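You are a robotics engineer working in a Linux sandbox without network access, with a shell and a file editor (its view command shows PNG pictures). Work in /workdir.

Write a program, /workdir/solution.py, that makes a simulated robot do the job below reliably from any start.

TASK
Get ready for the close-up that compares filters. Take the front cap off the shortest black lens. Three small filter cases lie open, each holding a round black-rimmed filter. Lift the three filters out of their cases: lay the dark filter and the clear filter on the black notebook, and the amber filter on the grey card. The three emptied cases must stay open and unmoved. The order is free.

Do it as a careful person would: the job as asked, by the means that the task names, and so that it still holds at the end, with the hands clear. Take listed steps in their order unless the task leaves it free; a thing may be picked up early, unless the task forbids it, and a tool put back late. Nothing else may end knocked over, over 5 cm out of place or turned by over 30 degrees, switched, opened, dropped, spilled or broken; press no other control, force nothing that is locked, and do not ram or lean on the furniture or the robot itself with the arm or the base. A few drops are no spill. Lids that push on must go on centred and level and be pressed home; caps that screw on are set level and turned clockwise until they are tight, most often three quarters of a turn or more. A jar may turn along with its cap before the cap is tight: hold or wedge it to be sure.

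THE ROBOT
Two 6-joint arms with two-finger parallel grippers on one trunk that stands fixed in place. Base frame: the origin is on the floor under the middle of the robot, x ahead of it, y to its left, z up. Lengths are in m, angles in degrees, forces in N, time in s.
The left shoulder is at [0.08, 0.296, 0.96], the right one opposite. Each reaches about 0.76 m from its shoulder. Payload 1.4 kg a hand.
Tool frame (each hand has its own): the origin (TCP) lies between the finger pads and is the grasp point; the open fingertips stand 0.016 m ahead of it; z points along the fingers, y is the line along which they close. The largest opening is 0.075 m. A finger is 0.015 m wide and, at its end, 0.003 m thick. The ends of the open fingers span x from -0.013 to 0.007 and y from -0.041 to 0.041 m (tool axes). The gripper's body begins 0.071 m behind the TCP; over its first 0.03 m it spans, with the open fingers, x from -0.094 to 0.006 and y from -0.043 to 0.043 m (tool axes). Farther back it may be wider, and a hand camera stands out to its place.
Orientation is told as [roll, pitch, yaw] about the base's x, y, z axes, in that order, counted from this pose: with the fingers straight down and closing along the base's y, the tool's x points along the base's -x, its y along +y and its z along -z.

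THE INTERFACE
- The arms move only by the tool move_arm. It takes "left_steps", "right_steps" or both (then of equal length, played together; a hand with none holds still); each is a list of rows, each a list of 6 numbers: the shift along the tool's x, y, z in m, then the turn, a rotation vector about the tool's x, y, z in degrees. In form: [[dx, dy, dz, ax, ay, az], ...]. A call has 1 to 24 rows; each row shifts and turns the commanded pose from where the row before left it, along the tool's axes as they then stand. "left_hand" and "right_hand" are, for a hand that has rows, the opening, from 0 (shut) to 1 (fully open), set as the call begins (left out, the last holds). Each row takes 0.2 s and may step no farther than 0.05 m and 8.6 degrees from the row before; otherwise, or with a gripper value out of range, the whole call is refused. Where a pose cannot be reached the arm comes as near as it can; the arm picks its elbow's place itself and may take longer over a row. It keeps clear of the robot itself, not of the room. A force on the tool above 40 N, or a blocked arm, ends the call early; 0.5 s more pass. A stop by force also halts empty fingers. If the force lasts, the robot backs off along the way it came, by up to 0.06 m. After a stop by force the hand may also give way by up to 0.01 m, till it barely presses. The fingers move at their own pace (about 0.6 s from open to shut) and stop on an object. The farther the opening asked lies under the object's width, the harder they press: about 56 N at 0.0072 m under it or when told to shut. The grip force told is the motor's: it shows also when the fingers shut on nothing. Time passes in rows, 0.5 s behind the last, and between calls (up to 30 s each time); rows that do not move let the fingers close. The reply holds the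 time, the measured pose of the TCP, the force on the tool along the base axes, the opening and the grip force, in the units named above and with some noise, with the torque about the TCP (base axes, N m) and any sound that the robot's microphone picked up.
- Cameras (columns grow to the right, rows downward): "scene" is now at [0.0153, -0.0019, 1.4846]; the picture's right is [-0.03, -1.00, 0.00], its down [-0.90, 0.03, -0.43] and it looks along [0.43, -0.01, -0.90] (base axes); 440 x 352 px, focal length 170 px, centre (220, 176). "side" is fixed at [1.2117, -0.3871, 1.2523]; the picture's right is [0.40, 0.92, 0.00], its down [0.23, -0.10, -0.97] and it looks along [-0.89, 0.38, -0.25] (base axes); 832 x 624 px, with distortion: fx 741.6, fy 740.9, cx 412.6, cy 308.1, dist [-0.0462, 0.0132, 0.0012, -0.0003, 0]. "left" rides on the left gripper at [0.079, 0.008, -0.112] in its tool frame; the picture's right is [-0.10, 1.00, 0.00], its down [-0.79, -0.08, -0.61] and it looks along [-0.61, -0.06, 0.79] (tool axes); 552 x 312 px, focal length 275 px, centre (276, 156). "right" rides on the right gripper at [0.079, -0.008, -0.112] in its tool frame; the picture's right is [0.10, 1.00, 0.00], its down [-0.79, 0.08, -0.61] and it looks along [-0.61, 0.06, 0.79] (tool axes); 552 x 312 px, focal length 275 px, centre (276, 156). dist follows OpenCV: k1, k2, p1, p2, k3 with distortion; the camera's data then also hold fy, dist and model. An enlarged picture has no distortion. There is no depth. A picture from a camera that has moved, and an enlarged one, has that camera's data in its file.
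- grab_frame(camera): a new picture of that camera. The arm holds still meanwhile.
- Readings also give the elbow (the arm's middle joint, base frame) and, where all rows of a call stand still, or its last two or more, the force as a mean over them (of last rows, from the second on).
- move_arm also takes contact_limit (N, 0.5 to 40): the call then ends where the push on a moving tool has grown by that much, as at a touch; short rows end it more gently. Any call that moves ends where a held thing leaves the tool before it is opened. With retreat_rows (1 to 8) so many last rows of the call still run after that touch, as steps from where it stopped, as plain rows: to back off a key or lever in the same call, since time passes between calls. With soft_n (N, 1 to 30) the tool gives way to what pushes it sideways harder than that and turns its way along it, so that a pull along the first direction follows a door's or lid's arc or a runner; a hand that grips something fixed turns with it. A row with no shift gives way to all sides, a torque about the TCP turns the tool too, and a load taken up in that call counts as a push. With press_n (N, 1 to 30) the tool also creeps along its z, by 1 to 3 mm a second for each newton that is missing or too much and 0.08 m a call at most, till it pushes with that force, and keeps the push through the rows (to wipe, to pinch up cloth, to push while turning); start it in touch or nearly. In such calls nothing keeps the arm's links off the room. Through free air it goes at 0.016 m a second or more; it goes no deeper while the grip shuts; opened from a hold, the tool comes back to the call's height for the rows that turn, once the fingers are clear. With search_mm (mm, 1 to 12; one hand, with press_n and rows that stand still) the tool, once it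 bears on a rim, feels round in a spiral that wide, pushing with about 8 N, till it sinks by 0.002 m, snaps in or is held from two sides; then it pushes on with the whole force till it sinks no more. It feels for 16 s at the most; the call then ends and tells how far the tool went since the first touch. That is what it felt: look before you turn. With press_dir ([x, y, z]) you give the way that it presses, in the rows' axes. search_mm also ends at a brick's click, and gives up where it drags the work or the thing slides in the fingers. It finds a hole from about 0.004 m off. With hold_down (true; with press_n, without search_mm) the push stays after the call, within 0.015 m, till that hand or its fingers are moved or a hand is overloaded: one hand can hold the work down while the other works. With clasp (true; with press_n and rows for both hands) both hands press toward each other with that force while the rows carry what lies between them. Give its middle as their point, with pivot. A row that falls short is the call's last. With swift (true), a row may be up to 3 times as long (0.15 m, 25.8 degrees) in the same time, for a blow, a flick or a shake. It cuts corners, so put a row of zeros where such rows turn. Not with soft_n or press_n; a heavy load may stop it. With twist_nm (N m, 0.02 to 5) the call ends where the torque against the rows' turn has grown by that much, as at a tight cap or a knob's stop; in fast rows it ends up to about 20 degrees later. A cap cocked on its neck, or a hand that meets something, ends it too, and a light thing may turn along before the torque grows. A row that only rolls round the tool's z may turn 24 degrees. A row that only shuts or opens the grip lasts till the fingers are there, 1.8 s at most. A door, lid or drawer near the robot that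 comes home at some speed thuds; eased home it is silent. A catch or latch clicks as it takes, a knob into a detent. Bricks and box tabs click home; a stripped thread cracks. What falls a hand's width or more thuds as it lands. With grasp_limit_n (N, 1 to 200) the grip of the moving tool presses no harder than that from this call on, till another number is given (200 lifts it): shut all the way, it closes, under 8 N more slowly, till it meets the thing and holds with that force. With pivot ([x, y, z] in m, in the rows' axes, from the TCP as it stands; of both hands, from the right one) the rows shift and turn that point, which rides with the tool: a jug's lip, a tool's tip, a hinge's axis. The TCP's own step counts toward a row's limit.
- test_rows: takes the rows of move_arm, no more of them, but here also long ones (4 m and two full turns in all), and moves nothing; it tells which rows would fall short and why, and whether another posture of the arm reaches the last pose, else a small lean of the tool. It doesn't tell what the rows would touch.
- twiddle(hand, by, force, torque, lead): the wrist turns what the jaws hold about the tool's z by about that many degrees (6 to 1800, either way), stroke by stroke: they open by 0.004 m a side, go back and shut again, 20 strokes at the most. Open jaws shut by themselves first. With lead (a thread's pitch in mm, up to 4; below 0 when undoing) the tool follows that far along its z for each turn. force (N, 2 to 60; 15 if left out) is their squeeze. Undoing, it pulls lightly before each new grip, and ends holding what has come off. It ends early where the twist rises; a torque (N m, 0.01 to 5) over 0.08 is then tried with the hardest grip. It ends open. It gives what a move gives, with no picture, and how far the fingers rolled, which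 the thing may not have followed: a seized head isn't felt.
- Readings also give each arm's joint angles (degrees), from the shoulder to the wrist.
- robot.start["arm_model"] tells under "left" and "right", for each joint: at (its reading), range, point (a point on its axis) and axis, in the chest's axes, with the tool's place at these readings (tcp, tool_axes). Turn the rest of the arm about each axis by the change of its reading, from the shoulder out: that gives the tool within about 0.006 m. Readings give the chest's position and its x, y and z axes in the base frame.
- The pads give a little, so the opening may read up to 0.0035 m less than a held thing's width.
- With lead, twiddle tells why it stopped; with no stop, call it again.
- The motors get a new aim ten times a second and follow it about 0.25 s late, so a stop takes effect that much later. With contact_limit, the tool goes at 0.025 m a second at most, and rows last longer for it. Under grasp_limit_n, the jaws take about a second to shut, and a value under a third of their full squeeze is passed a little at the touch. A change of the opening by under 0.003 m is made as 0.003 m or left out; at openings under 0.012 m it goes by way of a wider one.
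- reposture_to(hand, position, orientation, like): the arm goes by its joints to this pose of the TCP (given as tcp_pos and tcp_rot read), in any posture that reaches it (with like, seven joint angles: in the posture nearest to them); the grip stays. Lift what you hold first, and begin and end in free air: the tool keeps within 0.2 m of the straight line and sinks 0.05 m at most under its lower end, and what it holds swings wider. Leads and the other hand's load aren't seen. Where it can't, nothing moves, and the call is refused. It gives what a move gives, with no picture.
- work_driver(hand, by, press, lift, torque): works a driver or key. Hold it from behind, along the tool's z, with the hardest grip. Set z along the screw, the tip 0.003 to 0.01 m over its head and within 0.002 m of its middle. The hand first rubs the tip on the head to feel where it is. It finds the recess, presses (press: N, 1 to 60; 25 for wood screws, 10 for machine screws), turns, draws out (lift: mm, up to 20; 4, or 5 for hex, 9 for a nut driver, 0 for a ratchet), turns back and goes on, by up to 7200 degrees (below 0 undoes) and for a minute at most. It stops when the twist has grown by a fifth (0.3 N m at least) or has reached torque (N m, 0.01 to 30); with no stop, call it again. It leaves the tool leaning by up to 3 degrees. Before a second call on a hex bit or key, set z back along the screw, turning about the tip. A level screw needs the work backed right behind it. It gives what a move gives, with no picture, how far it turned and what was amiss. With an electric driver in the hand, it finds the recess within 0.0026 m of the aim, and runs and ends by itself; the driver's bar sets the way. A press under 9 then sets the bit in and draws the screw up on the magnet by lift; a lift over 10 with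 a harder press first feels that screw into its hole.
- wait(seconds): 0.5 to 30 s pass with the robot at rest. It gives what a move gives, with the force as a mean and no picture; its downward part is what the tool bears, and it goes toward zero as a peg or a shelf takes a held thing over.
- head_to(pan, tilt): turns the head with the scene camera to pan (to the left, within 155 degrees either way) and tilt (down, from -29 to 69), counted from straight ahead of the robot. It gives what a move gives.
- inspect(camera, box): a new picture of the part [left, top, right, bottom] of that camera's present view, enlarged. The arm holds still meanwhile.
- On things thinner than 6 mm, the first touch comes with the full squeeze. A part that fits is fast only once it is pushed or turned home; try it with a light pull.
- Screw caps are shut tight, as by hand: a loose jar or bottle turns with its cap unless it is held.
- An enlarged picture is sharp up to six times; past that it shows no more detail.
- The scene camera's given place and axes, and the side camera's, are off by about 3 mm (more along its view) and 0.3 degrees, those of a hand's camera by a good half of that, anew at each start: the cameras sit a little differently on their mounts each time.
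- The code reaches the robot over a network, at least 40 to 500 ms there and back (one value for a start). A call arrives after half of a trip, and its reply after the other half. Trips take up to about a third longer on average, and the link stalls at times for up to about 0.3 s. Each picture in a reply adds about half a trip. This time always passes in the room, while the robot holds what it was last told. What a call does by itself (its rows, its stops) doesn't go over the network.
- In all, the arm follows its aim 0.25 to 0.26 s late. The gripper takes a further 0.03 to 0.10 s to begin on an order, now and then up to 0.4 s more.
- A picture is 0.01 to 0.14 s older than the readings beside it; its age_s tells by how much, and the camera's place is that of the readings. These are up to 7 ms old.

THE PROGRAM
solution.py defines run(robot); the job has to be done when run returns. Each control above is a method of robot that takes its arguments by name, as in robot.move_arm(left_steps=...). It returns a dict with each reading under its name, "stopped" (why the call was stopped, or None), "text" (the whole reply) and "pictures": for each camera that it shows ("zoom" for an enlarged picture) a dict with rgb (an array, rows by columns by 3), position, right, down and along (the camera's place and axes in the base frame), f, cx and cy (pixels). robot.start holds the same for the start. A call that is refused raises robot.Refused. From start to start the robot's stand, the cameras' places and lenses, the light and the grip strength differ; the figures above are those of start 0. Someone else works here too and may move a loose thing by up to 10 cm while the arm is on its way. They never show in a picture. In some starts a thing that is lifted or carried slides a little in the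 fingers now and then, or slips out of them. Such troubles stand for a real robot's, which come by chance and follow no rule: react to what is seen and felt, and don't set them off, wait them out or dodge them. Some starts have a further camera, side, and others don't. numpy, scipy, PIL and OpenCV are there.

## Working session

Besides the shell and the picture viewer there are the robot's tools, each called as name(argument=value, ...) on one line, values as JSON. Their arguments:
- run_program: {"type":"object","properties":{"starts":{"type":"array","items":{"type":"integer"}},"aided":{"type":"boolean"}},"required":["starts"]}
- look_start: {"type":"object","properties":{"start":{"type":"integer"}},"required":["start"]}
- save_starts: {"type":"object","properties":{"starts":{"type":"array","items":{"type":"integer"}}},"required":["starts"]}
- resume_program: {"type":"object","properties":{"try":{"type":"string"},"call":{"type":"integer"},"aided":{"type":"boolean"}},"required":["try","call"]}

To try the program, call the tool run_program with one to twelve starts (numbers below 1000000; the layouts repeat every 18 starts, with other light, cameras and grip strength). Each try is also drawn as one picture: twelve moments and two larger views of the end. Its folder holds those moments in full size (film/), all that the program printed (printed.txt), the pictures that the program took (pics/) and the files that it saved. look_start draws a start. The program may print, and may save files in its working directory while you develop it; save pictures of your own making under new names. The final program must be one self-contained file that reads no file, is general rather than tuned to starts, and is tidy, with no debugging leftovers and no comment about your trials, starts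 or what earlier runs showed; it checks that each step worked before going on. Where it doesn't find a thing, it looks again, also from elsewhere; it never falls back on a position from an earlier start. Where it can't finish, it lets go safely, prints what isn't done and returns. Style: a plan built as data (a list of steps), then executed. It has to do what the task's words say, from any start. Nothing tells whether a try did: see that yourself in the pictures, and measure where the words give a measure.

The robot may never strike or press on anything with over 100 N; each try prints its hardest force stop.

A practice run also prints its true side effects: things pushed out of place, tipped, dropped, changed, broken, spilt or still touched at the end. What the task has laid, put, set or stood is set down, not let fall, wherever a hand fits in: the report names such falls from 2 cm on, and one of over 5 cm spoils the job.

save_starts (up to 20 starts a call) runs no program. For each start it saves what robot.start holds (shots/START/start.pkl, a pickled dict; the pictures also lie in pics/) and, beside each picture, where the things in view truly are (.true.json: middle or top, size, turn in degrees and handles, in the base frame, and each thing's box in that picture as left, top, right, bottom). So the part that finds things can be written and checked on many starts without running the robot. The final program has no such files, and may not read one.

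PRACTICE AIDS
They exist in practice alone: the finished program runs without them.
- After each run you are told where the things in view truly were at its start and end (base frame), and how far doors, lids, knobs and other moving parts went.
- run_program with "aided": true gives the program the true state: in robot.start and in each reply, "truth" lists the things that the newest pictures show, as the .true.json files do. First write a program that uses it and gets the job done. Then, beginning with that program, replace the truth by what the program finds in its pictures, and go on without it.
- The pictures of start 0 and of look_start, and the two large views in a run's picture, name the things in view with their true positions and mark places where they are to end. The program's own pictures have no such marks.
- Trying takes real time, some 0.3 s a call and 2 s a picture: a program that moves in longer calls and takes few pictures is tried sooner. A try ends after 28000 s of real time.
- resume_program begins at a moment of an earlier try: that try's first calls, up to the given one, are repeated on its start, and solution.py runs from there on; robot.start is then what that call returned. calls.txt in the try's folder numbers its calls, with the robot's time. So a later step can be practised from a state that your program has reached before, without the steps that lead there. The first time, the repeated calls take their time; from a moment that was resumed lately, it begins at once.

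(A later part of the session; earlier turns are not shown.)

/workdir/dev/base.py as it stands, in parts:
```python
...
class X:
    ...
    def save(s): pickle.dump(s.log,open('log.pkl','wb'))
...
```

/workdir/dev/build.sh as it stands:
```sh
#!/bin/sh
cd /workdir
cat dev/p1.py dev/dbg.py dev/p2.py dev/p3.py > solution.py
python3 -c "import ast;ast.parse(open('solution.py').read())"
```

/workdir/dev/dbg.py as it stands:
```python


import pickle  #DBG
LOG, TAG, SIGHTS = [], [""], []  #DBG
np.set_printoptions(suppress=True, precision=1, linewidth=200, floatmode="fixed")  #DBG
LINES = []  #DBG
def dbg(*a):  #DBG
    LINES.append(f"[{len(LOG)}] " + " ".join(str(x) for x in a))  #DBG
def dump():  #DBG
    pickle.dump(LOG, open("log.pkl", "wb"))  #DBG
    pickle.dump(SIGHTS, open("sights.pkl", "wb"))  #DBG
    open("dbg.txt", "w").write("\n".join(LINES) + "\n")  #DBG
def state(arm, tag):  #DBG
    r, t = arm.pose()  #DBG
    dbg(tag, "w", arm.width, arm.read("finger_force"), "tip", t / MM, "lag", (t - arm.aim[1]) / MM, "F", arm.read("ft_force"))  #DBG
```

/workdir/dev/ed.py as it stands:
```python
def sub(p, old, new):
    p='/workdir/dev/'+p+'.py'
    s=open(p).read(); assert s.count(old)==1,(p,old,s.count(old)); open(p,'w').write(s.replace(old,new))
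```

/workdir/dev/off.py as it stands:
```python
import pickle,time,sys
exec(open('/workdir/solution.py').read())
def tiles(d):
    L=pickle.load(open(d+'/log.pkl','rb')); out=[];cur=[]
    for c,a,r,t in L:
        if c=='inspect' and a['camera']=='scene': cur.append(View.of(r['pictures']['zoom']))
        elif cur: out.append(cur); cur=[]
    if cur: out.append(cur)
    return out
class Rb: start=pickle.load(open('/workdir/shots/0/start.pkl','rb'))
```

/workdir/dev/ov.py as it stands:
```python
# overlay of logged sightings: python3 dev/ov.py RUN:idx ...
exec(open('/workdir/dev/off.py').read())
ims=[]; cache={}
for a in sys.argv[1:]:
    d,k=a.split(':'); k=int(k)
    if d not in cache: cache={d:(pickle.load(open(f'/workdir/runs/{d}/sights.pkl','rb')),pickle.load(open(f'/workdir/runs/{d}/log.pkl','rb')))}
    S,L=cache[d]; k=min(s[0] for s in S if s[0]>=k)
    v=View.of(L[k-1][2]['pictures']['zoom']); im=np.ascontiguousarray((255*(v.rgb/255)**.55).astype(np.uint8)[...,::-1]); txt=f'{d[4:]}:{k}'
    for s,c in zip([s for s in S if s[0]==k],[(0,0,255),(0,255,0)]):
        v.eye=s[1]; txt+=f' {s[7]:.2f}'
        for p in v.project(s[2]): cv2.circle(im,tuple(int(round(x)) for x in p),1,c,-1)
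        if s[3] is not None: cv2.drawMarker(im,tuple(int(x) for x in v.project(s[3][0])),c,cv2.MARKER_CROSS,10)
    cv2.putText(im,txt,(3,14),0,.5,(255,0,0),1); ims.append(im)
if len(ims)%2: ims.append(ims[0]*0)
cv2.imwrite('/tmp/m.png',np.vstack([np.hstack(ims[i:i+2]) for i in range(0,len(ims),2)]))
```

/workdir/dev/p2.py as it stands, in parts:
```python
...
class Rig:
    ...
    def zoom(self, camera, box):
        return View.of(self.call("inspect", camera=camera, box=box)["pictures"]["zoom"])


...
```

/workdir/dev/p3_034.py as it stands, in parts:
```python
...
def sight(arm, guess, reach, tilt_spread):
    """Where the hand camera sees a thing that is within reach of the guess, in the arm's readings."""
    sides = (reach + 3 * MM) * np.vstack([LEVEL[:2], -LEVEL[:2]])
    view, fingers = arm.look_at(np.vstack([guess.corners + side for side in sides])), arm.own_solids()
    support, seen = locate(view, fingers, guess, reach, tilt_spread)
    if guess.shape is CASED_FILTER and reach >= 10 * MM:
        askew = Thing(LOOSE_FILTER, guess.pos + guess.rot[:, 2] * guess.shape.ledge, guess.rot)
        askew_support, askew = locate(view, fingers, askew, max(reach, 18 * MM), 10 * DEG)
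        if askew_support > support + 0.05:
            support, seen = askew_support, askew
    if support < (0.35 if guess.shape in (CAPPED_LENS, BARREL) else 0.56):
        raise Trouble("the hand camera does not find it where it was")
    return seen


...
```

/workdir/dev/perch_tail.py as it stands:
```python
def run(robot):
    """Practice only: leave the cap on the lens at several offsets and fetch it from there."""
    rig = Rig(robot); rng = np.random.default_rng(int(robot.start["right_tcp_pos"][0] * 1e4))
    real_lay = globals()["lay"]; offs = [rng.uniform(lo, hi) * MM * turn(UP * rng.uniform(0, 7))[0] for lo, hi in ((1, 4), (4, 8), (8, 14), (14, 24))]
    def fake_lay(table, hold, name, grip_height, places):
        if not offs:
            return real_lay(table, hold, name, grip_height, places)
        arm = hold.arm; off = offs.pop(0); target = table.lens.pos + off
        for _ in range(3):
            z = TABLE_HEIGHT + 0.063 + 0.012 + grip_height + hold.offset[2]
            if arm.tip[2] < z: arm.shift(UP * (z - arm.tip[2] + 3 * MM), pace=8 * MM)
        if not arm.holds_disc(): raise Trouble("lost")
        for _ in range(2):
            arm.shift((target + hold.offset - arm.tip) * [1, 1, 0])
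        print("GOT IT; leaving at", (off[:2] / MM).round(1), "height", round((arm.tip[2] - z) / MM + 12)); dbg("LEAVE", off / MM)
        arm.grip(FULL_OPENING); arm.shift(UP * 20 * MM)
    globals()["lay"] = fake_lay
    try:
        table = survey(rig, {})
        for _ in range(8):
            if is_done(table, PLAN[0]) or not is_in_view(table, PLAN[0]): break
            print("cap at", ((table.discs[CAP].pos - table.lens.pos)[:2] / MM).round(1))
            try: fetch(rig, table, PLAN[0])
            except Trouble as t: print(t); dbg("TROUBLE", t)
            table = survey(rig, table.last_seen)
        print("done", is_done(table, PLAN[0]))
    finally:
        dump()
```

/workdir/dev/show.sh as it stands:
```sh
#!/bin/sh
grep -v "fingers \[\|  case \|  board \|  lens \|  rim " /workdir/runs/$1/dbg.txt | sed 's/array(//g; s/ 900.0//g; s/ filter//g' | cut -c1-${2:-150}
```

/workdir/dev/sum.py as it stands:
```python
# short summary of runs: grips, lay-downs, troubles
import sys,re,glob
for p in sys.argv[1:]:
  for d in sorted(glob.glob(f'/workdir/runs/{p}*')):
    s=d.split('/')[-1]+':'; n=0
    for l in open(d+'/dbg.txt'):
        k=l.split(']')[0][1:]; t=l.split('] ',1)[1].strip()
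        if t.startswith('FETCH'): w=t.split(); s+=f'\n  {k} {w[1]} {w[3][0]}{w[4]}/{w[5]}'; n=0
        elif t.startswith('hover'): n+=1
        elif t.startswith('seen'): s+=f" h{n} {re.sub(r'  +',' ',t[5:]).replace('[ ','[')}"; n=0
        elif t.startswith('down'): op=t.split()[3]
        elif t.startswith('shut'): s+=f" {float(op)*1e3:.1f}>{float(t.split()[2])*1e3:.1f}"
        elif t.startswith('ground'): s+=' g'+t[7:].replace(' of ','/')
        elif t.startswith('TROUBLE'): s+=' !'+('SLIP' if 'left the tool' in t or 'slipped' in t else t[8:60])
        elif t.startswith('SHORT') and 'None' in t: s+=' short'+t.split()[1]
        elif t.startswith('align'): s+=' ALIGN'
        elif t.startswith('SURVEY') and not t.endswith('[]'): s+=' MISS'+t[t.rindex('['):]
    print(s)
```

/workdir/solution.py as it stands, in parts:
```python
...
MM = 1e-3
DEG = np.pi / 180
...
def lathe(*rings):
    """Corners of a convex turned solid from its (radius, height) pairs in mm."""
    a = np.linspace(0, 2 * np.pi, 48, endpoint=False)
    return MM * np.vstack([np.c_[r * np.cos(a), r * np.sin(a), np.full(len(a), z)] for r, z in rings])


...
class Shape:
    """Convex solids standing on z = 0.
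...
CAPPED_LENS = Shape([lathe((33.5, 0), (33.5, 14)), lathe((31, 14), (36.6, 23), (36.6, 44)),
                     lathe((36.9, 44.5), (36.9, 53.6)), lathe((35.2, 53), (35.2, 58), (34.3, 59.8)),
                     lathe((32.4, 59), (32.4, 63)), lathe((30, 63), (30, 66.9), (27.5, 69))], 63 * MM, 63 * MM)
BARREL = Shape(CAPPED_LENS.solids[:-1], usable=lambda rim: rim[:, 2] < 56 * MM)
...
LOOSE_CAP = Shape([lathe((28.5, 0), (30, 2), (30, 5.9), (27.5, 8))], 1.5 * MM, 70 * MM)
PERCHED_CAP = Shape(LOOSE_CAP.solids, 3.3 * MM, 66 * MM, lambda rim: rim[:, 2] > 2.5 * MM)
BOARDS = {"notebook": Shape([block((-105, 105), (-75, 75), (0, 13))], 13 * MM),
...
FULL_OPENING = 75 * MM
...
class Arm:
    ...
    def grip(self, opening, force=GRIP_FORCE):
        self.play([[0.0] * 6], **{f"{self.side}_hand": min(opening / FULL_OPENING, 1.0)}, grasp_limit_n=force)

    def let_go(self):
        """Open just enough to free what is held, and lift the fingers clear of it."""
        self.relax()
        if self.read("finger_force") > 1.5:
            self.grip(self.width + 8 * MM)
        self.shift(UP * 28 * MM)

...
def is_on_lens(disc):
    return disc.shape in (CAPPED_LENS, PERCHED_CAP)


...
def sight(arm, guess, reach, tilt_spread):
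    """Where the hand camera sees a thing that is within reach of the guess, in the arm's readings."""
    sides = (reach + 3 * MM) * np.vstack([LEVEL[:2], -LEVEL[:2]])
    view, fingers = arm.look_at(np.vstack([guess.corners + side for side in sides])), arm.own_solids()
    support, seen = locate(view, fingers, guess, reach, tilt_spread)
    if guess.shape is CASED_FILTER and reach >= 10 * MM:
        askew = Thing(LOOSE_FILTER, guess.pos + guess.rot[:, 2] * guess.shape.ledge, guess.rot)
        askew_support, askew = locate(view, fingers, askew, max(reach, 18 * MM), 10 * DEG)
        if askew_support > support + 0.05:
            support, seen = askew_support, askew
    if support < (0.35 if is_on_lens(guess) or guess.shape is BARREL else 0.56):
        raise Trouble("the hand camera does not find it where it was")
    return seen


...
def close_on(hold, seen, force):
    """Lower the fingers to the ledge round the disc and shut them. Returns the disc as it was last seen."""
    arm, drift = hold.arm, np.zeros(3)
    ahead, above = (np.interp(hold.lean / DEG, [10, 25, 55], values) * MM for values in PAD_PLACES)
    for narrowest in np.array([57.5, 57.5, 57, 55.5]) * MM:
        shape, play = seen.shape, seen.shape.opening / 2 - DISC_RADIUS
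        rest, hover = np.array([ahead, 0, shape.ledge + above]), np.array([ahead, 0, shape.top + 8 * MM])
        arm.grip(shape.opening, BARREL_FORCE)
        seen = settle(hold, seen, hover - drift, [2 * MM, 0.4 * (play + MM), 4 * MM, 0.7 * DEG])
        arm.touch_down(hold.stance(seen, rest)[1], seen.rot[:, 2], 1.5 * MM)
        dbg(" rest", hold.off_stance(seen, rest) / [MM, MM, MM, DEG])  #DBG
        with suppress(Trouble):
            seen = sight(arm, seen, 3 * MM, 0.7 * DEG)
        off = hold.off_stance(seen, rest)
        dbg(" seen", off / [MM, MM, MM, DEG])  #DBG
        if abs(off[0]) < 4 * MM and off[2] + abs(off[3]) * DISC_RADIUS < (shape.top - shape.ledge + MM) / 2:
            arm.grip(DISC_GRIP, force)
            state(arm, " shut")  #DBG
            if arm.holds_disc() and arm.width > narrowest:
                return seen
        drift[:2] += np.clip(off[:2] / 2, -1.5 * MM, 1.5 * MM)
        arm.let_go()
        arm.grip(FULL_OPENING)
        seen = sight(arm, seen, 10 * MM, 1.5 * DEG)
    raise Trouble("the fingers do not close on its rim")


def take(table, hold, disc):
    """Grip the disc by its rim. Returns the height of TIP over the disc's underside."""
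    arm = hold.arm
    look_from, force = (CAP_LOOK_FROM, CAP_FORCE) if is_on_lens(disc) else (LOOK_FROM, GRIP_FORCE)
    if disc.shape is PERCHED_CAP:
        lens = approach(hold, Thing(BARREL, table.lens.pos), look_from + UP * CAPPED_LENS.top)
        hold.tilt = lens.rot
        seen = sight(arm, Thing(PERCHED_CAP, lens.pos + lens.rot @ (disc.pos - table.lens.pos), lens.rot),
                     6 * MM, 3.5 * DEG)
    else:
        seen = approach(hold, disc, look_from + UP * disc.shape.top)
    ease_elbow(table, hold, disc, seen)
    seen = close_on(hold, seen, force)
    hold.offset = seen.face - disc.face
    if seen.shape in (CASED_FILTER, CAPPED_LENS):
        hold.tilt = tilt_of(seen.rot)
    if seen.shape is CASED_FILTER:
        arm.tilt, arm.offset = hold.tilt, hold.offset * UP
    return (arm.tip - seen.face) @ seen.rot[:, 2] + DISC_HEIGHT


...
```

View /tmp/m.png

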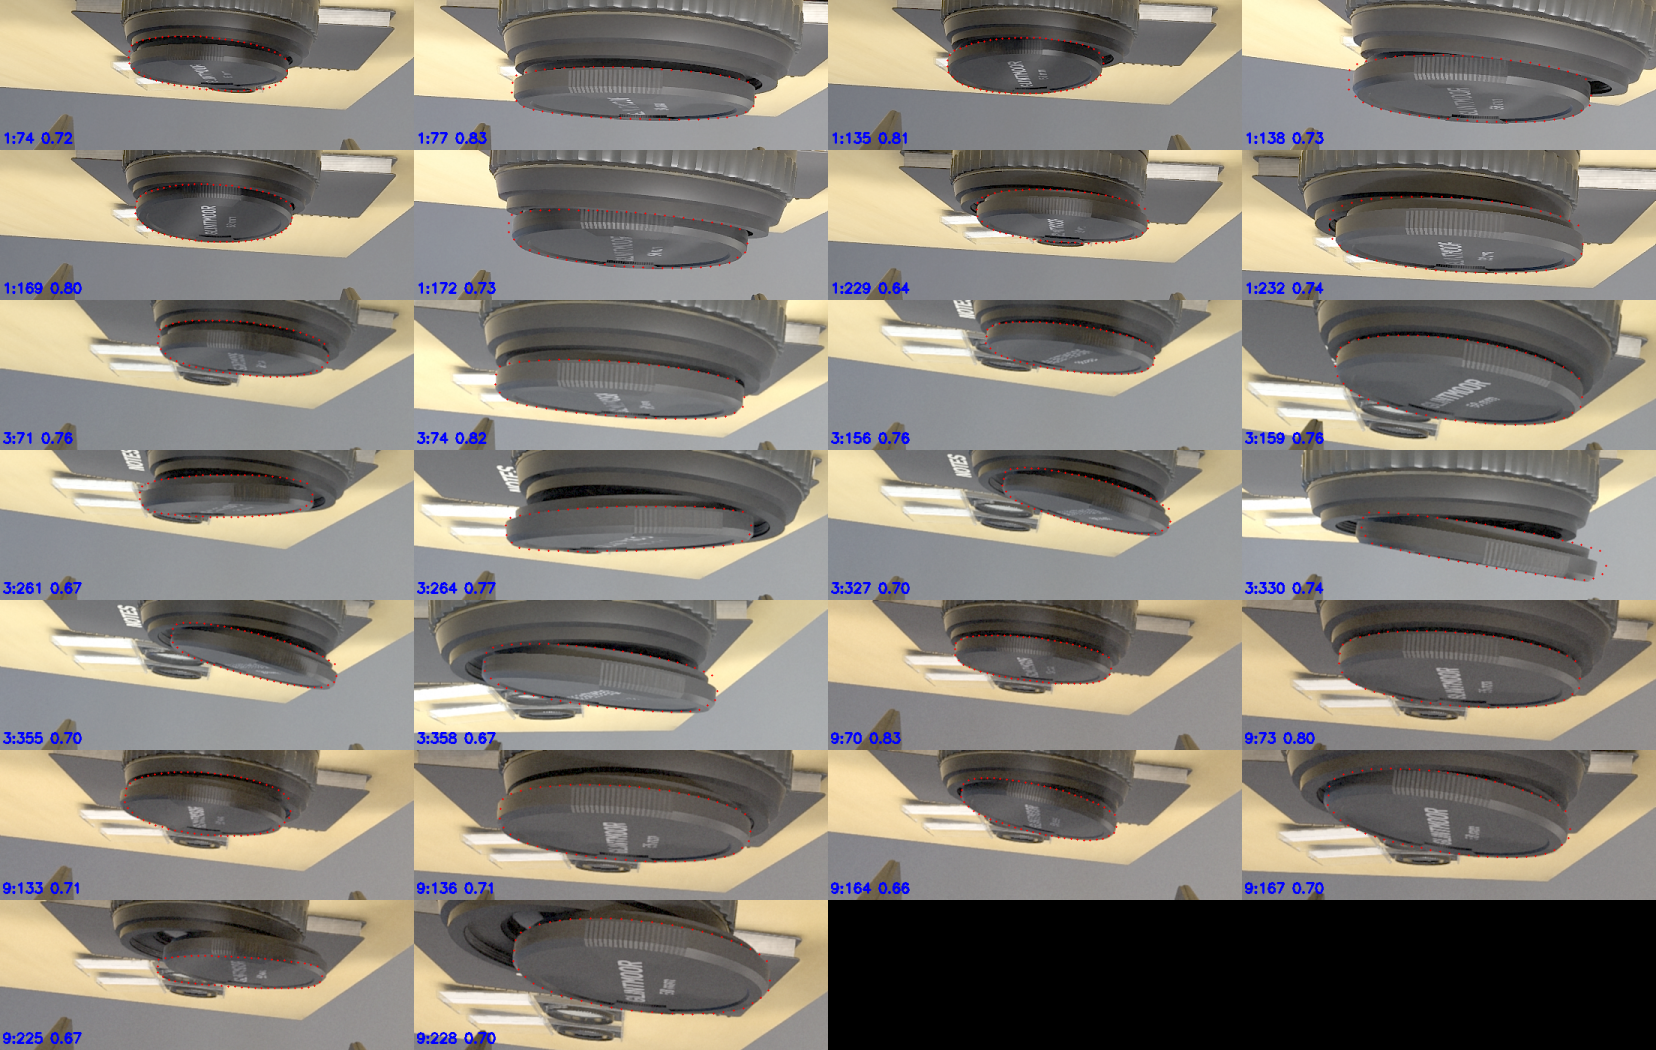

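```bash
cd /workdir/dev; python - <<'E'
from ed import sub
sub('p1','PERCHED_CAP = Shape(LOOSE_CAP.solids, 3.3 * MM, 66 * MM, lambda rim: rim[:, 2] > 2.5 * MM)',
    'PERCHED_CAP = Shape([lathe((30, 2), (30, 5.9), (27.5, 8))], 2.8 * MM, 65 * MM, glossy=2.5 * MM)')
sub('p3','''(0.35 if is_on_lens(guess) or guess.shape is BARREL else 0.56)''','''(0.35 if guess.shape in (CAPPED_LENS, BARREL) else 0.56)''')
sub('p3','''                     6 * MM, 3.5 * DEG)
''','''                     8 * MM, 7 * DEG)
''')
sub('p3','''    """Lower the fingers to the ledge round the disc and shut them. Returns the disc as it was last seen."""
    arm, drift = hold.arm, np.zeros(3)
''','''    """Lower the fingers to the ledge round the disc and shut them. Returns the disc as it was last seen.

    A cap perched on the lens may have no ledge beside it, and a miss leaves its distance unknown.
    """
    arm, drift, perched = hold.arm, np.zeros(3), seen.shape is PERCHED_CAP
''')
sub('p3','''seen.rot[:, 2], 1.5 * MM)
''','''seen.rot[:, 2], (-0.7 if perched else 1.5) * MM)
''')
sub('p3','''        arm.let_go()
        arm.grip(FULL_OPENING)
''','''        arm.let_go()
        if perched:
            break
        arm.grip(FULL_OPENING)
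''')
E
cd ..; dev/build.sh; sed -i 's/((1, 4), (4, 8), (8, 14), (14, 24))/((1, 4), (3, 6), (5, 9), (8, 14), (14, 22))/; s/for _ in range(8):/for _ in range(10):/' dev/perch_tail.py; cat dev/perch_tail.py >> solution.py
```

```text
(no output)
```

run_program(starts=[3,2,11,7])

```text
start 3: the program ran to its end; ended at 407 s after 239 calls; force stops 0; side effects: none; picture: runs/036_start3/film.png
truly, at the start (base frame, m): standard prime lens middle [0.48, -0.12, 0.936], turned -90.0 degrees; 58mm neutral density filter middle [0.511, 0.36, 0.907], turned 115.0 degrees; notebook middle [0.49, 0.1, 0.906], turned -90.0 degrees; 58mm UV filter middle [0.51, 0.26, 0.907], turned 55.0 degrees; 58mm warming filter middle [0.51, -0.22, 0.907], turned 115.0 degrees; plastic grey card middle [0.49, -0.34, 0.901], turned -90.0 degrees; 58mm UV filter case middle [0.51, 0.26, 0.904], turned 90.0 degrees; 58mm warming filter case middle [0.51, -0.22, 0.904], turned 90.0 degrees; standard prime rear cap middle [0.48, -0.12, 0.907], turned -90.0 degrees; standard lens focus ring middle [0.48, -0.12, 0.949], turned to 0.0 degrees (shut 0.0, open 110.0); standard prime front cap middle [0.48, -0.12, 0.965], turned -90.0 degrees; 58mm neutral density filter case middle [0.51, 0.36, 0.904], turned 90.0 degrees; 58mm UV filter case lid middle [0.589, 0.26, 0.905], turned to 175.0 degrees (shut 0.0, open 175.0); 58mm warming filter case lid middle [0.589, -0.22, 0.905], turned to 175.0 degrees (shut 0.0, open 175.0); 58mm neutral density filter case lid middle [0.589, 0.36, 0.905], turned to 175.0 degrees (shut 0.0, open 175.0)
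truly, at the end (base frame, m): standard prime lens middle [0.481, -0.121, 0.936], turned -90.0 degrees; 58mm neutral density filter middle [0.511, 0.36, 0.907], turned 115.0 degrees; notebook middle [0.49, 0.1, 0.906], turned -90.0 degrees; 58mm UV filter middle [0.51, 0.26, 0.907], turned 55.0 degrees; 58mm warming filter middle [0.51, -0.22, 0.907], turned 115.0 degrees; plastic grey card middle [0.49, -0.34, 0.901], turned -90.0 degrees; 58mm neutral density filter case middle [0.51, 0.36, 0.904], turned 90.0 degrees; 58mm UV filter case middle [0.51, 0.26, 0.904], turned 90.0 degrees; 58mm neutral density filter case lid middle [0.589, 0.36, 0.905], turned to 175.0 degrees (shut 0.0, open 175.0); 58mm warming filter case middle [0.51, -0.22, 0.904], turned 90.0 degrees; 58mm UV filter case lid middle [0.589, 0.26, 0.905], turned to 175.0 degrees (shut 0.0, open 175.0)
truly, parts that move: standard lens focus ring turns from 0 (shut) to 110 (open) degrees: 0 at the start, 0 to 0.5 on the way, 0.1 at the end; 58mm UV filter case lid turns from 0 (shut) to 175 (open) degrees: 175 at the start, 175 to 175 on the way, 175 at the end; 58mm warming filter case lid turns from 0 (shut) to 175 (open) degrees: 175 at the start, 175 to 175 on the way, 175 at the end; 58mm neutral density filter case lid turns from 0 (shut) to 175 (open) degrees: 175 at the start, 175 to 175 on the way, 175 at the end; 77mm polarizing filter case lid turns from 0 (shut) to 175 (open) degrees: -0 at the start, -0 to -0 on the way, -0 at the end; 77mm polarizer ring turns from 0 (shut) to 360 (open) degrees: -0 at the start, -0 to -0 on the way, -0 at the end; standard prime focus switch slides from 0 (shut) to 4 (open) mm: 0 at the start, 0 to 0 on the way, 0 at the end
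cap at [0.0 0.0]
GOT IT; leaving at [ 3.1 -1.8] height 21
cap at [ 0.0 -3.0]
GOT IT; leaving at [ 2.3 -4.8] height 16
cap at [-3.0 -6.0]
GOT IT; leaving at [-6.7 -3.0] height 13
cap at [-6.0 -1.0]
GOT IT; leaving at [  8.9 -10.5] height 19
cap at [11.0 -9.0]
the fingers do not close on its rim
done False

start 2: the program ran to its end; ended at 549 s after 323 calls; force stops 0; side effects: none; picture: runs/036_start2/film.png
truly, at the start (base frame, m): standard prime lens middle [0.53, -0.12, 0.936], turned -90.0 degrees; 58mm neutral density filter middle [0.561, 0.36, 0.907], turned 115.0 degrees; notebook middle [0.54, 0.1, 0.906], turned -90.0 degrees; 58mm UV filter middle [0.56, 0.26, 0.907], turned 55.0 degrees; 58mm warming filter middle [0.56, -0.22, 0.907], turned 115.0 degrees; plastic grey card middle [0.54, -0.34, 0.901], turned -90.0 degrees; 58mm UV filter case middle [0.56, 0.26, 0.904], turned 90.0 degrees; 58mm neutral density filter case middle [0.56, 0.36, 0.904], turned 90.0 degrees; 58mm warming filter case middle [0.56, -0.22, 0.904], turned 90.0 degrees; standard prime rear cap middle [0.53, -0.12, 0.907], turned -90.0 degrees; standard lens focus ring middle [0.53, -0.12, 0.949], turned to 0.0 degrees (shut 0.0, open 110.0); standard prime front cap middle [0.53, -0.12, 0.965], turned -90.0 degrees; 58mm UV filter case lid middle [0.639, 0.26, 0.905], turned to 175.0 degrees (shut 0.0, open 175.0); 58mm neutral density filter case lid middle [0.639, 0.36, 0.905], turned to 175.0 degrees (shut 0.0, open 175.0); 58mm warming filter case lid middle [0.639, -0.22, 0.905], turned to 175.0 degrees (shut 0.0, open 175.0)
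truly, at the end (base frame, m): standard prime lens middle [0.531, -0.122, 0.936], turned -89.0 degrees; 58mm neutral density filter middle [0.561, 0.36, 0.907], turned 115.0 degrees; notebook middle [0.54, 0.1, 0.906], turned -90.0 degrees; 58mm UV filter middle [0.56, 0.26, 0.907], turned 55.0 degrees; 58mm warming filter middle [0.56, -0.22, 0.907], turned 115.0 degrees; plastic grey card middle [0.54, -0.34, 0.901], turned -90.0 degrees; 58mm neutral density filter case middle [0.56, 0.36, 0.904], turned 90.0 degrees; 58mm UV filter case middle [0.56, 0.26, 0.904], turned 90.0 degrees; 58mm neutral density filter case lid middle [0.639, 0.36, 0.905], turned to 175.0 degrees (shut 0.0, open 175.0)
truly, parts that move: standard lens focus ring turns from 0 (shut) to 110 (open) degrees: 0 at the start, 0 to 0.2 on the way, 0.1 at the end; 58mm UV filter case lid turns from 0 (shut) to 175 (open) degrees: 175 at the start, 175 to 175 on the way, 175 at the end; 58mm neutral density filter case lid turns from 0 (shut) to 175 (open) degrees: 175 at the start, 175 to 175 on the way, 175 at the end; 58mm warming filter case lid turns from 0 (shut) to 175 (open) degrees: 175 at the start, 175 to 175 on the way, 175 at the end; 77mm polarizing filter case lid turns from 0 (shut) to 175 (open) degrees: -0 at the start, -0 to -0 on the way, -0 at the end; 77mm polarizer ring turns from 0 (shut) to 360 (open) degrees: -0 at the start, -0 to -0 on the way, -0 at the end; standard prime focus switch slides from 0 (shut) to 4 (open) mm: 0 at the start, 0 to 0 on the way, 0 at the end
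cap at [0.0 0.0]
GOT IT; leaving at [ 1.1 -0.9] height 18
cap at [-2.0  0.0]
GOT IT; leaving at [-5.1  0.2] height 20
cap at [-1.0 -1.0]
the hand camera does not find it where it was
cap at [-1.0 -1.0]
the fingers do not close on its rim
cap at [-1.0  0.0]
the hand camera does not find it where it was
cap at [-1.0  0.0]
the hand camera does not find it where it was
cap at [-2.0  0.0]
GOT IT; leaving at [-6.9 -4.7] height 13
cap at [-2.0 -6.0]
the hand camera does not find it where it was
cap at [-2.0 -5.0]
the hand camera does not find it where it was
cap at [-2.0 -5.0]
the hand camera does not find it where it was
done False

start 11: the program ran to its end; ended at 442 s after 294 calls; force stops 0; side effects: none; picture: runs/036_start11/film.png
truly, at the start (base frame, m): standard prime lens middle [0.53, -0.12, 0.936], turned -90.0 degrees; 58mm neutral density filter middle [0.561, 0.36, 0.907], turned 115.0 degrees; notebook middle [0.54, 0.1, 0.906], turned -90.0 degrees; 58mm UV filter middle [0.56, 0.26, 0.907], turned 55.0 degrees; 58mm warming filter middle [0.56, -0.22, 0.907], turned 115.0 degrees; plastic grey card middle [0.54, -0.34, 0.901], turned -90.0 degrees; 58mm UV filter case middle [0.56, 0.26, 0.904], turned 90.0 degrees; 58mm neutral density filter case middle [0.56, 0.36, 0.904], turned 90.0 degrees; 58mm warming filter case middle [0.56, -0.22, 0.904], turned 90.0 degrees; standard prime rear cap middle [0.53, -0.12, 0.907], turned -90.0 degrees; standard lens focus ring middle [0.53, -0.12, 0.949], turned to 0.0 degrees (shut 0.0, open 110.0); standard prime front cap middle [0.53, -0.12, 0.965], turned -90.0 degrees; 58mm UV filter case lid middle [0.639, 0.26, 0.905], turned to 175.0 degrees (shut 0.0, open 175.0);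 58mm neutral density filter case lid middle [0.639, 0.36, 0.905], turned to 175.0 degrees (shut 0.0, open 175.0); 58mm warming filter case lid middle [0.639, -0.22, 0.905], turned to 175.0 degrees (shut 0.0, open 175.0)
truly, at the end (base frame, m): standard prime lens middle [0.527, -0.12, 0.936], turned -90.0 degrees; 58mm neutral density filter middle [0.561, 0.36, 0.907], turned 115.0 degrees; notebook middle [0.54, 0.1, 0.906], turned -90.0 degrees; 58mm UV filter middle [0.56, 0.26, 0.907], turned 55.0 degrees; 58mm warming filter middle [0.56, -0.22, 0.907], turned 115.0 degrees; plastic grey card middle [0.54, -0.34, 0.901], turned -90.0 degrees; 58mm neutral density filter case middle [0.56, 0.36, 0.904], turned 90.0 degrees; 58mm UV filter case middle [0.56, 0.26, 0.904], turned 90.0 degrees; 58mm warming filter case middle [0.56, -0.22, 0.904], turned 90.0 degrees; 58mm neutral density filter case lid middle [0.639, 0.36, 0.905], turned to 175.0 degrees (shut 0.0, open 175.0)
truly, parts that move: standard lens focus ring turns from 0 (shut) to 110 (open) degrees: 0 at the start, 0 to 0.5 on the way, 0.4 at the end; 58mm UV filter case lid turns from 0 (shut) to 175 (open) degrees: 175 at the start, 175 to 175 on the way, 175 at the end; 58mm neutral density filter case lid turns from 0 (shut) to 175 (open) degrees: 175 at the start, 175 to 175 on the way, 175 at the end; 58mm warming filter case lid turns from 0 (shut) to 175 (open) degrees: 175 at the start, 175 to 175 on the way, 175 at the end; 77mm polarizing filter case lid turns from 0 (shut) to 175 (open) degrees: -0 at the start, -0 to -0 on the way, -0 at the end; 77mm polarizer ring turns from 0 (shut) to 360 (open) degrees: -0 at the start, -0 to -0 on the way, -0 at the end; standard prime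 focus switch slides from 0 (shut) to 4 (open) mm: 0 at the start, 0 to 0 on the way, 0 at the end
cap at [0.0 0.0]
GOT IT; leaving at [-0.2  1.3] height 17
cap at [-3.0  4.0]
GOT IT; leaving at [ 5.0 -0.9] height 28
cap at [2.0 8.0]
GOT IT; leaving at [-7.1 -1.4] height 14
cap at [-2.0  2.0]
GOT IT; leaving at [-7.0 10.9] height 20
cap at [-5.0 11.0]
GOT IT; leaving at [16.6 -3.5] height 25
cap at [12.0 -1.0]
done True

start 7: the program ran to its end; ended at 569 s after 327 calls; force stops 0; side effects: none; picture: runs/036_start7/film.png
truly, at the start (base frame, m): standard prime lens middle [0.48, -0.17, 0.936], turned -90.0 degrees; 58mm neutral density filter middle [0.511, 0.31, 0.907], turned 115.0 degrees; notebook middle [0.49, 0.05, 0.906], turned -90.0 degrees; 58mm UV filter middle [0.51, 0.21, 0.907], turned 55.0 degrees; 58mm warming filter middle [0.51, -0.27, 0.907], turned 115.0 degrees; plastic grey card middle [0.49, -0.39, 0.901], turned -90.0 degrees; standard prime rear cap middle [0.48, -0.17, 0.907], turned -90.0 degrees; standard lens focus ring middle [0.48, -0.17, 0.949], turned to 0.0 degrees (shut 0.0, open 110.0); 58mm warming filter case middle [0.51, -0.27, 0.904], turned 90.0 degrees; standard prime front cap middle [0.48, -0.17, 0.965], turned -90.0 degrees; 58mm UV filter case middle [0.51, 0.21, 0.904], turned 90.0 degrees; 58mm neutral density filter case middle [0.51, 0.31, 0.904], turned 90.0 degrees; 58mm warming filter case lid middle [0.589, -0.27, 0.905], turned to 175.0 degrees (shut 0.0, open 175.0); 58mm UV filter case lid middle [0.589, 0.21, 0.905], turned to 175.0 degrees (shut 0.0, open 175.0); 58mm neutral density filter case lid middle [0.589, 0.31, 0.905], turned to 175.0 degrees (shut 0.0, open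 175.0)
truly, at the end (base frame, m): standard prime lens middle [0.481, -0.169, 0.936], turned -91.0 degrees; 58mm neutral density filter middle [0.511, 0.31, 0.907], turned 115.0 degrees; notebook middle [0.49, 0.05, 0.906], turned -90.0 degrees; 58mm UV filter middle [0.51, 0.21, 0.907], turned 55.0 degrees; 58mm warming filter middle [0.51, -0.27, 0.907], turned 115.0 degrees; plastic grey card middle [0.49, -0.39, 0.901], turned -90.0 degrees; standard prime front cap middle [0.414, -0.224, 0.904], turned -151.0 degrees; 58mm neutral density filter case middle [0.51, 0.31, 0.904], turned 90.0 degrees; 58mm warming filter case middle [0.51, -0.27, 0.904], turned 90.0 degrees; 58mm neutral density filter case lid middle [0.589, 0.31, 0.905], turned to 175.0 degrees (shut 0.0, open 175.0); standard lens focus ring middle [0.481, -0.169, 0.949], turned to 0.6 degrees (shut 0.0, open 110.0); 58mm UV filter case middle [0.51, 0.21, 0.904], turned 90.0 degrees; standard prime rear cap middle [0.481, -0.169, 0.907], turned -91.0 degrees; 58mm warming filter case lid middle [0.589, -0.27, 0.905], turned to 175.0 degrees (shut 0.0, open 175.0)
truly, parts that move: standard lens focus ring turns from 0 (shut) to 110 (open) degrees: 0 at the start, 0 to 0.7 on the way, 0.6 at the end; 58mm warming filter case lid turns from 0 (shut) to 175 (open) degrees: 175 at the start, 175 to 175 on the way, 175 at the end; 58mm UV filter case lid turns from 0 (shut) to 175 (open) degrees: 175 at the start, 175 to 175 on the way, 175 at the end; 58mm neutral density filter case lid turns from 0 (shut) to 175 (open) degrees: 175 at the start, 175 to 175 on the way, 175 at the end; 77mm polarizing filter case lid turns from 0 (shut) to 175 (open) degrees: -0 at the start, -0 to -0 on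 the way, -0 at the end; 77mm polarizer ring turns from 0 (shut) to 360 (open) degrees: -0 at the start, -0 to -0 on the way, -0 at the end; standard prime focus switch slides from 0 (shut) to 4 (open) mm: 0 at the start, 0 to 0 on the way, 0 at the end
cap at [0.0 0.0]
GOT IT; leaving at [ 3.2 -1.3] height 17
cap at [-1.0  0.0]
GOT IT; leaving at [2.4 3.2] height 21
cap at [0.0 1.0]
GOT IT; leaving at [2.6 4.6] height 20
cap at [3.0 3.0]
GOT IT; leaving at [-10.0  -5.0] height 24
cap at [-6.0 -2.0]
GOT IT; leaving at [ 15.1 -14.2] height 21
cap at [ 11.0 -11.0]
done True
```

```bash
cd /workdir; python dev/sum.py 036; for s in 2; do dev/show.sh 036_start$s 130 | grep -B3 "TROUBLE the hand" | grep "sight" | cut -c1-100; done; dev/show.sh 036_start3 130 | grep "sight\|seen\|shut\|TROUB\|letters\|SURVEY" | tail -14 | cut -c1-120;  dev/show.sh 036_start11 230 | grep "sight\|seen\|shut\|TROUB\|letters\|SURVEY\|SHORT\|over" | tail -8 | cut -c1-190
```

```text
036_start11:
  9 front r55/84 h2 [0.2 -0.9 -0.3 0.0] 62.9>59.1
  66 front r55/84 h2 [0.9 -0.3 -0.1 -0.5] 65.1>59.1
  125 front r55/84 h2 [-0.8 -2.1 -0.0 -0.1] 64.8>59.1
  155 front r55/84 h2 [-0.1 -2.0 0.2 -0.2] 65.3>59.1
  220 front r55/84 h2 [0.3 -0.1 -1.5 -0.2] 64.8>59.1
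  252 front r55/84 h2 [-1.0 0.2 -1.1 0.1] 65.3>59.1
036_start2:
  9 front r55/84 h3 [0.4 -1.1 -0.1 -0.3] 62.9>59.2
  71 front r55/84 h3 [0.2 0.4 -0.9 0.0] 65.1>59.2
  130 front r55/84 !the hand camera does not find it where it was
  146 front r55/84 h2 [0.2 -1.6 4.7 0.4] !the fingers do not close on its rim
  172 front r55/84 short5 !the hand camera does not find it where it was
  194 front r55/84 short12 !the hand camera does not find it where it was
  214 front r55/84 h1 [0.4 0.8 -1.1 1.1] 64.5>59.2
  275 front r55/84 short17 !the hand camera does not find it where it was
  291 front r55/84 short23 !the hand camera does not find it where it was
  307 front r55/84 short21 !the hand camera does not find it where it was
036_start3:
  9 front r55/87 h2 [0.6 0.9 -0.2 -0.4] 63.0>60.2
  73 front r55/87 h4 [0.8 1.6 2.3 -0.0] 65.0>59.2
  135 front r55/87 h3 [0.5 0.2 0.7 -0.2] 65.0>59.1
  166 front r55/87 h2 [1.3 -2.0 0.7 -0.5] 65.0>59.1 short5
  198 front r55/87 h2 [0.5 -1.6 -0.1 -0.7] 65.0>53.1 !the fingers do not close on its rim MISS['front cap'] MISS['front cap'] ALIGN MISS['front cap'] ALIGN MISS['front cap']
036_start7:
  9 front r55/81 h3 [1.3 -1.6 0.6 -1.0] 63.0>59.1
  71 front r55/81 h2 [0.5 0.6 -1.0 -0.7] 64.7>59.1
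  133 front r55/81 h2 [0.0 -0.7 -1.0 -0.7] 64.7>59.4
  194 front r55/81 h3 [-0.5 -1.4 -1.7 -1.2] 64.7>59.4
  256 front r55/81 h4 [-0.6 1.2 -2.7 0.6] 65.0>59.4
  289 front r55/81 h2 [0.8 -0.2 0.5 -0.4] 64.7>59.4
[135]   sight C [ 533.5 -122.1  959.7] [-1.7  4.2 -0.1] 0.81
[138]   sight C [ 540.1 -123.8  955.4] [-4.2  4.3 -0.2] 0.47
[186]   sight C [ 537.9 -120.4  966.0] [-1.1  3.7 -0.0] 0.26
[206]   sight C [ 543.0 -119.1  971.1] [1.4 7.3 0.1] 0.36
[283]   sight C [ 522.4 -125.5  963.6] [-6.4  7.3 -0.3] 0.47
[299]   sight C [ 521.3 -123.9  962.9] [-6.6  7.5 -0.3] 0.44
[315]   sight C [ 523.4 -123.7  963.2] [-6.5  7.9 -0.3] 0.48
[198] SURVEY {'dark ': [514.0, 369.8]), 'clear': [514.0, 269.5]), 'amber': [ 516.4, -211.7]), 'front': [ 501.1, -122.7])
[202]   sight C [ 477.0 -120.2  894.7] [-0.0  2.0 -0.0] 0.65
[203]   sight C [ 488.1 -130.2  953.1] [ 0.5 -0.3  0.0] 0.68
[206]   sight C [ 488.3 -129.9  954.6] [0.3 0.3 0.0] 0.69
[208]   sight C [ 487.9 -129.9  954.7] [0.2 0.2 0.0] 0.7
[215]   sight C [ 484.5 -129.6  958.9] [0.1 0.2 0.0] 0.37
[215]  seen [ 0.5 -1.6 -0.1 -0.7]
[216]  shut w 0.0531 0.1 tip [ 491.4 -129.1  958.4] lag [ 5.6 -1.5 -5.1] F [1.8, 0.2, 1.0]
[218] TROUBLE the fingers do not close on its rim
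[226]   letters 0.126
[226] SURVEY {'dark ': [514.0, 369.8]), 'clear': [514.0, 269.5]), 'amber': [ 516.5, -211.8])} {'notebook': ([497.9, 105.
[231] SURVEY {'dark ': [514.0, 369.8]), 'clear': [514.0, 269.5]), 'amber': [ 516.5, -211.8])} {'notebook': ([497.9, 105.
[235] SURVEY {'dark ': [514.0, 369.8]), 'clear': [514.0, 269.5]), 'amber': [ 516.5, -211.8])} {'notebook': ([497.9, 105.
[239] SURVEY {'dark ': [514.0, 369.8]), 'clear': [514.0, 269.5]), 'amber': [ 516.5, -211.8])} {'notebook': ([497.9, 105.
[262]   sight C [ 543.2 -120.9  971.3] [-0.4 -2.2  0.1] 0.68
[262]  hover [-0.9  0.6  0.3 -0.1]
[268]   sight C [ 541.9 -120.8  971.0] [-0.1 -2.3  0.1] 0.8
[268]  seen [-1.0  0.2 -1.1  0.1]
[269]  shut w 0.0591 12.0 tip [ 541.1 -121.2  974.6] lag [ 1.5 -1.9 -7.4] F [12.8, -1.4, 3.2]
[271]  over w 0.0591 12.3 tip [ 509.7  -36.2 1007.4] lag [-0.1 -2.0  2.1] F [-4.2, -5.0, -3.9]
[294]   letters 0.142
[294] SURVEY {'dark ': [555.5, 363.2]), 'clear': [556.0, 263.4]), 'amber': [ 558.9, -214.7]), 'front': ([517.0, -37.8,]), [0.0, 0.0]))} {'notebook': ([539.4, 102.9,]), 0), 'grey card': ([ 54
```

```bash
cd /workdir; python dev/ov.py 036_start2:{134,135,138,186,280,283} 036_start3:{208,215}; python - <<E
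from PIL import Image
import glob
a=Image.open('/tmp/m.png').convert('RGB'); a=a.resize((a.width*3//4,a.height*3//4))
z=sorted(glob.glob('runs/036_start3/pics/*zoom.png'))
b=[Image.open(f).convert('RGB') for f in (z[-5],z[-6])]
m=Image.new('RGB',(a.width+b[0].width,a.height)); m.paste(a,(0,0)); m.paste(b[0],(a.width,0)); m.paste(b[1],(a.width,b[0].height)); m.save('/tmp/m.png')
E
dev/show.sh 036_start2 130 | sed -n '/^\[275\]/,/^\[284\]/p' | cut -c1-120 | tail -8
```

```text
[323]   faint [611.4  52.5 913.0] 0.29
[323]   faint [611.4 145.8 913.0] 0.33
[323]   faint [566.7 -83.5] 0.33
[323]   faint [ 405.7 -332.0 ] 0.38
[323]   faint [455.8 149.7 913.0] 0.34
[323]   faint [ 356.0 -425.4 ] 0.32
[323]   faint [455.8  50.6 913.0] 0.3
[323] SURVEY {'dark ': [559.1, 362.2]), 'clear': [558.9, 262.2]), 'amber': [ 558.0, -215.6]), 'front': [ 527.3, -122.9])
```

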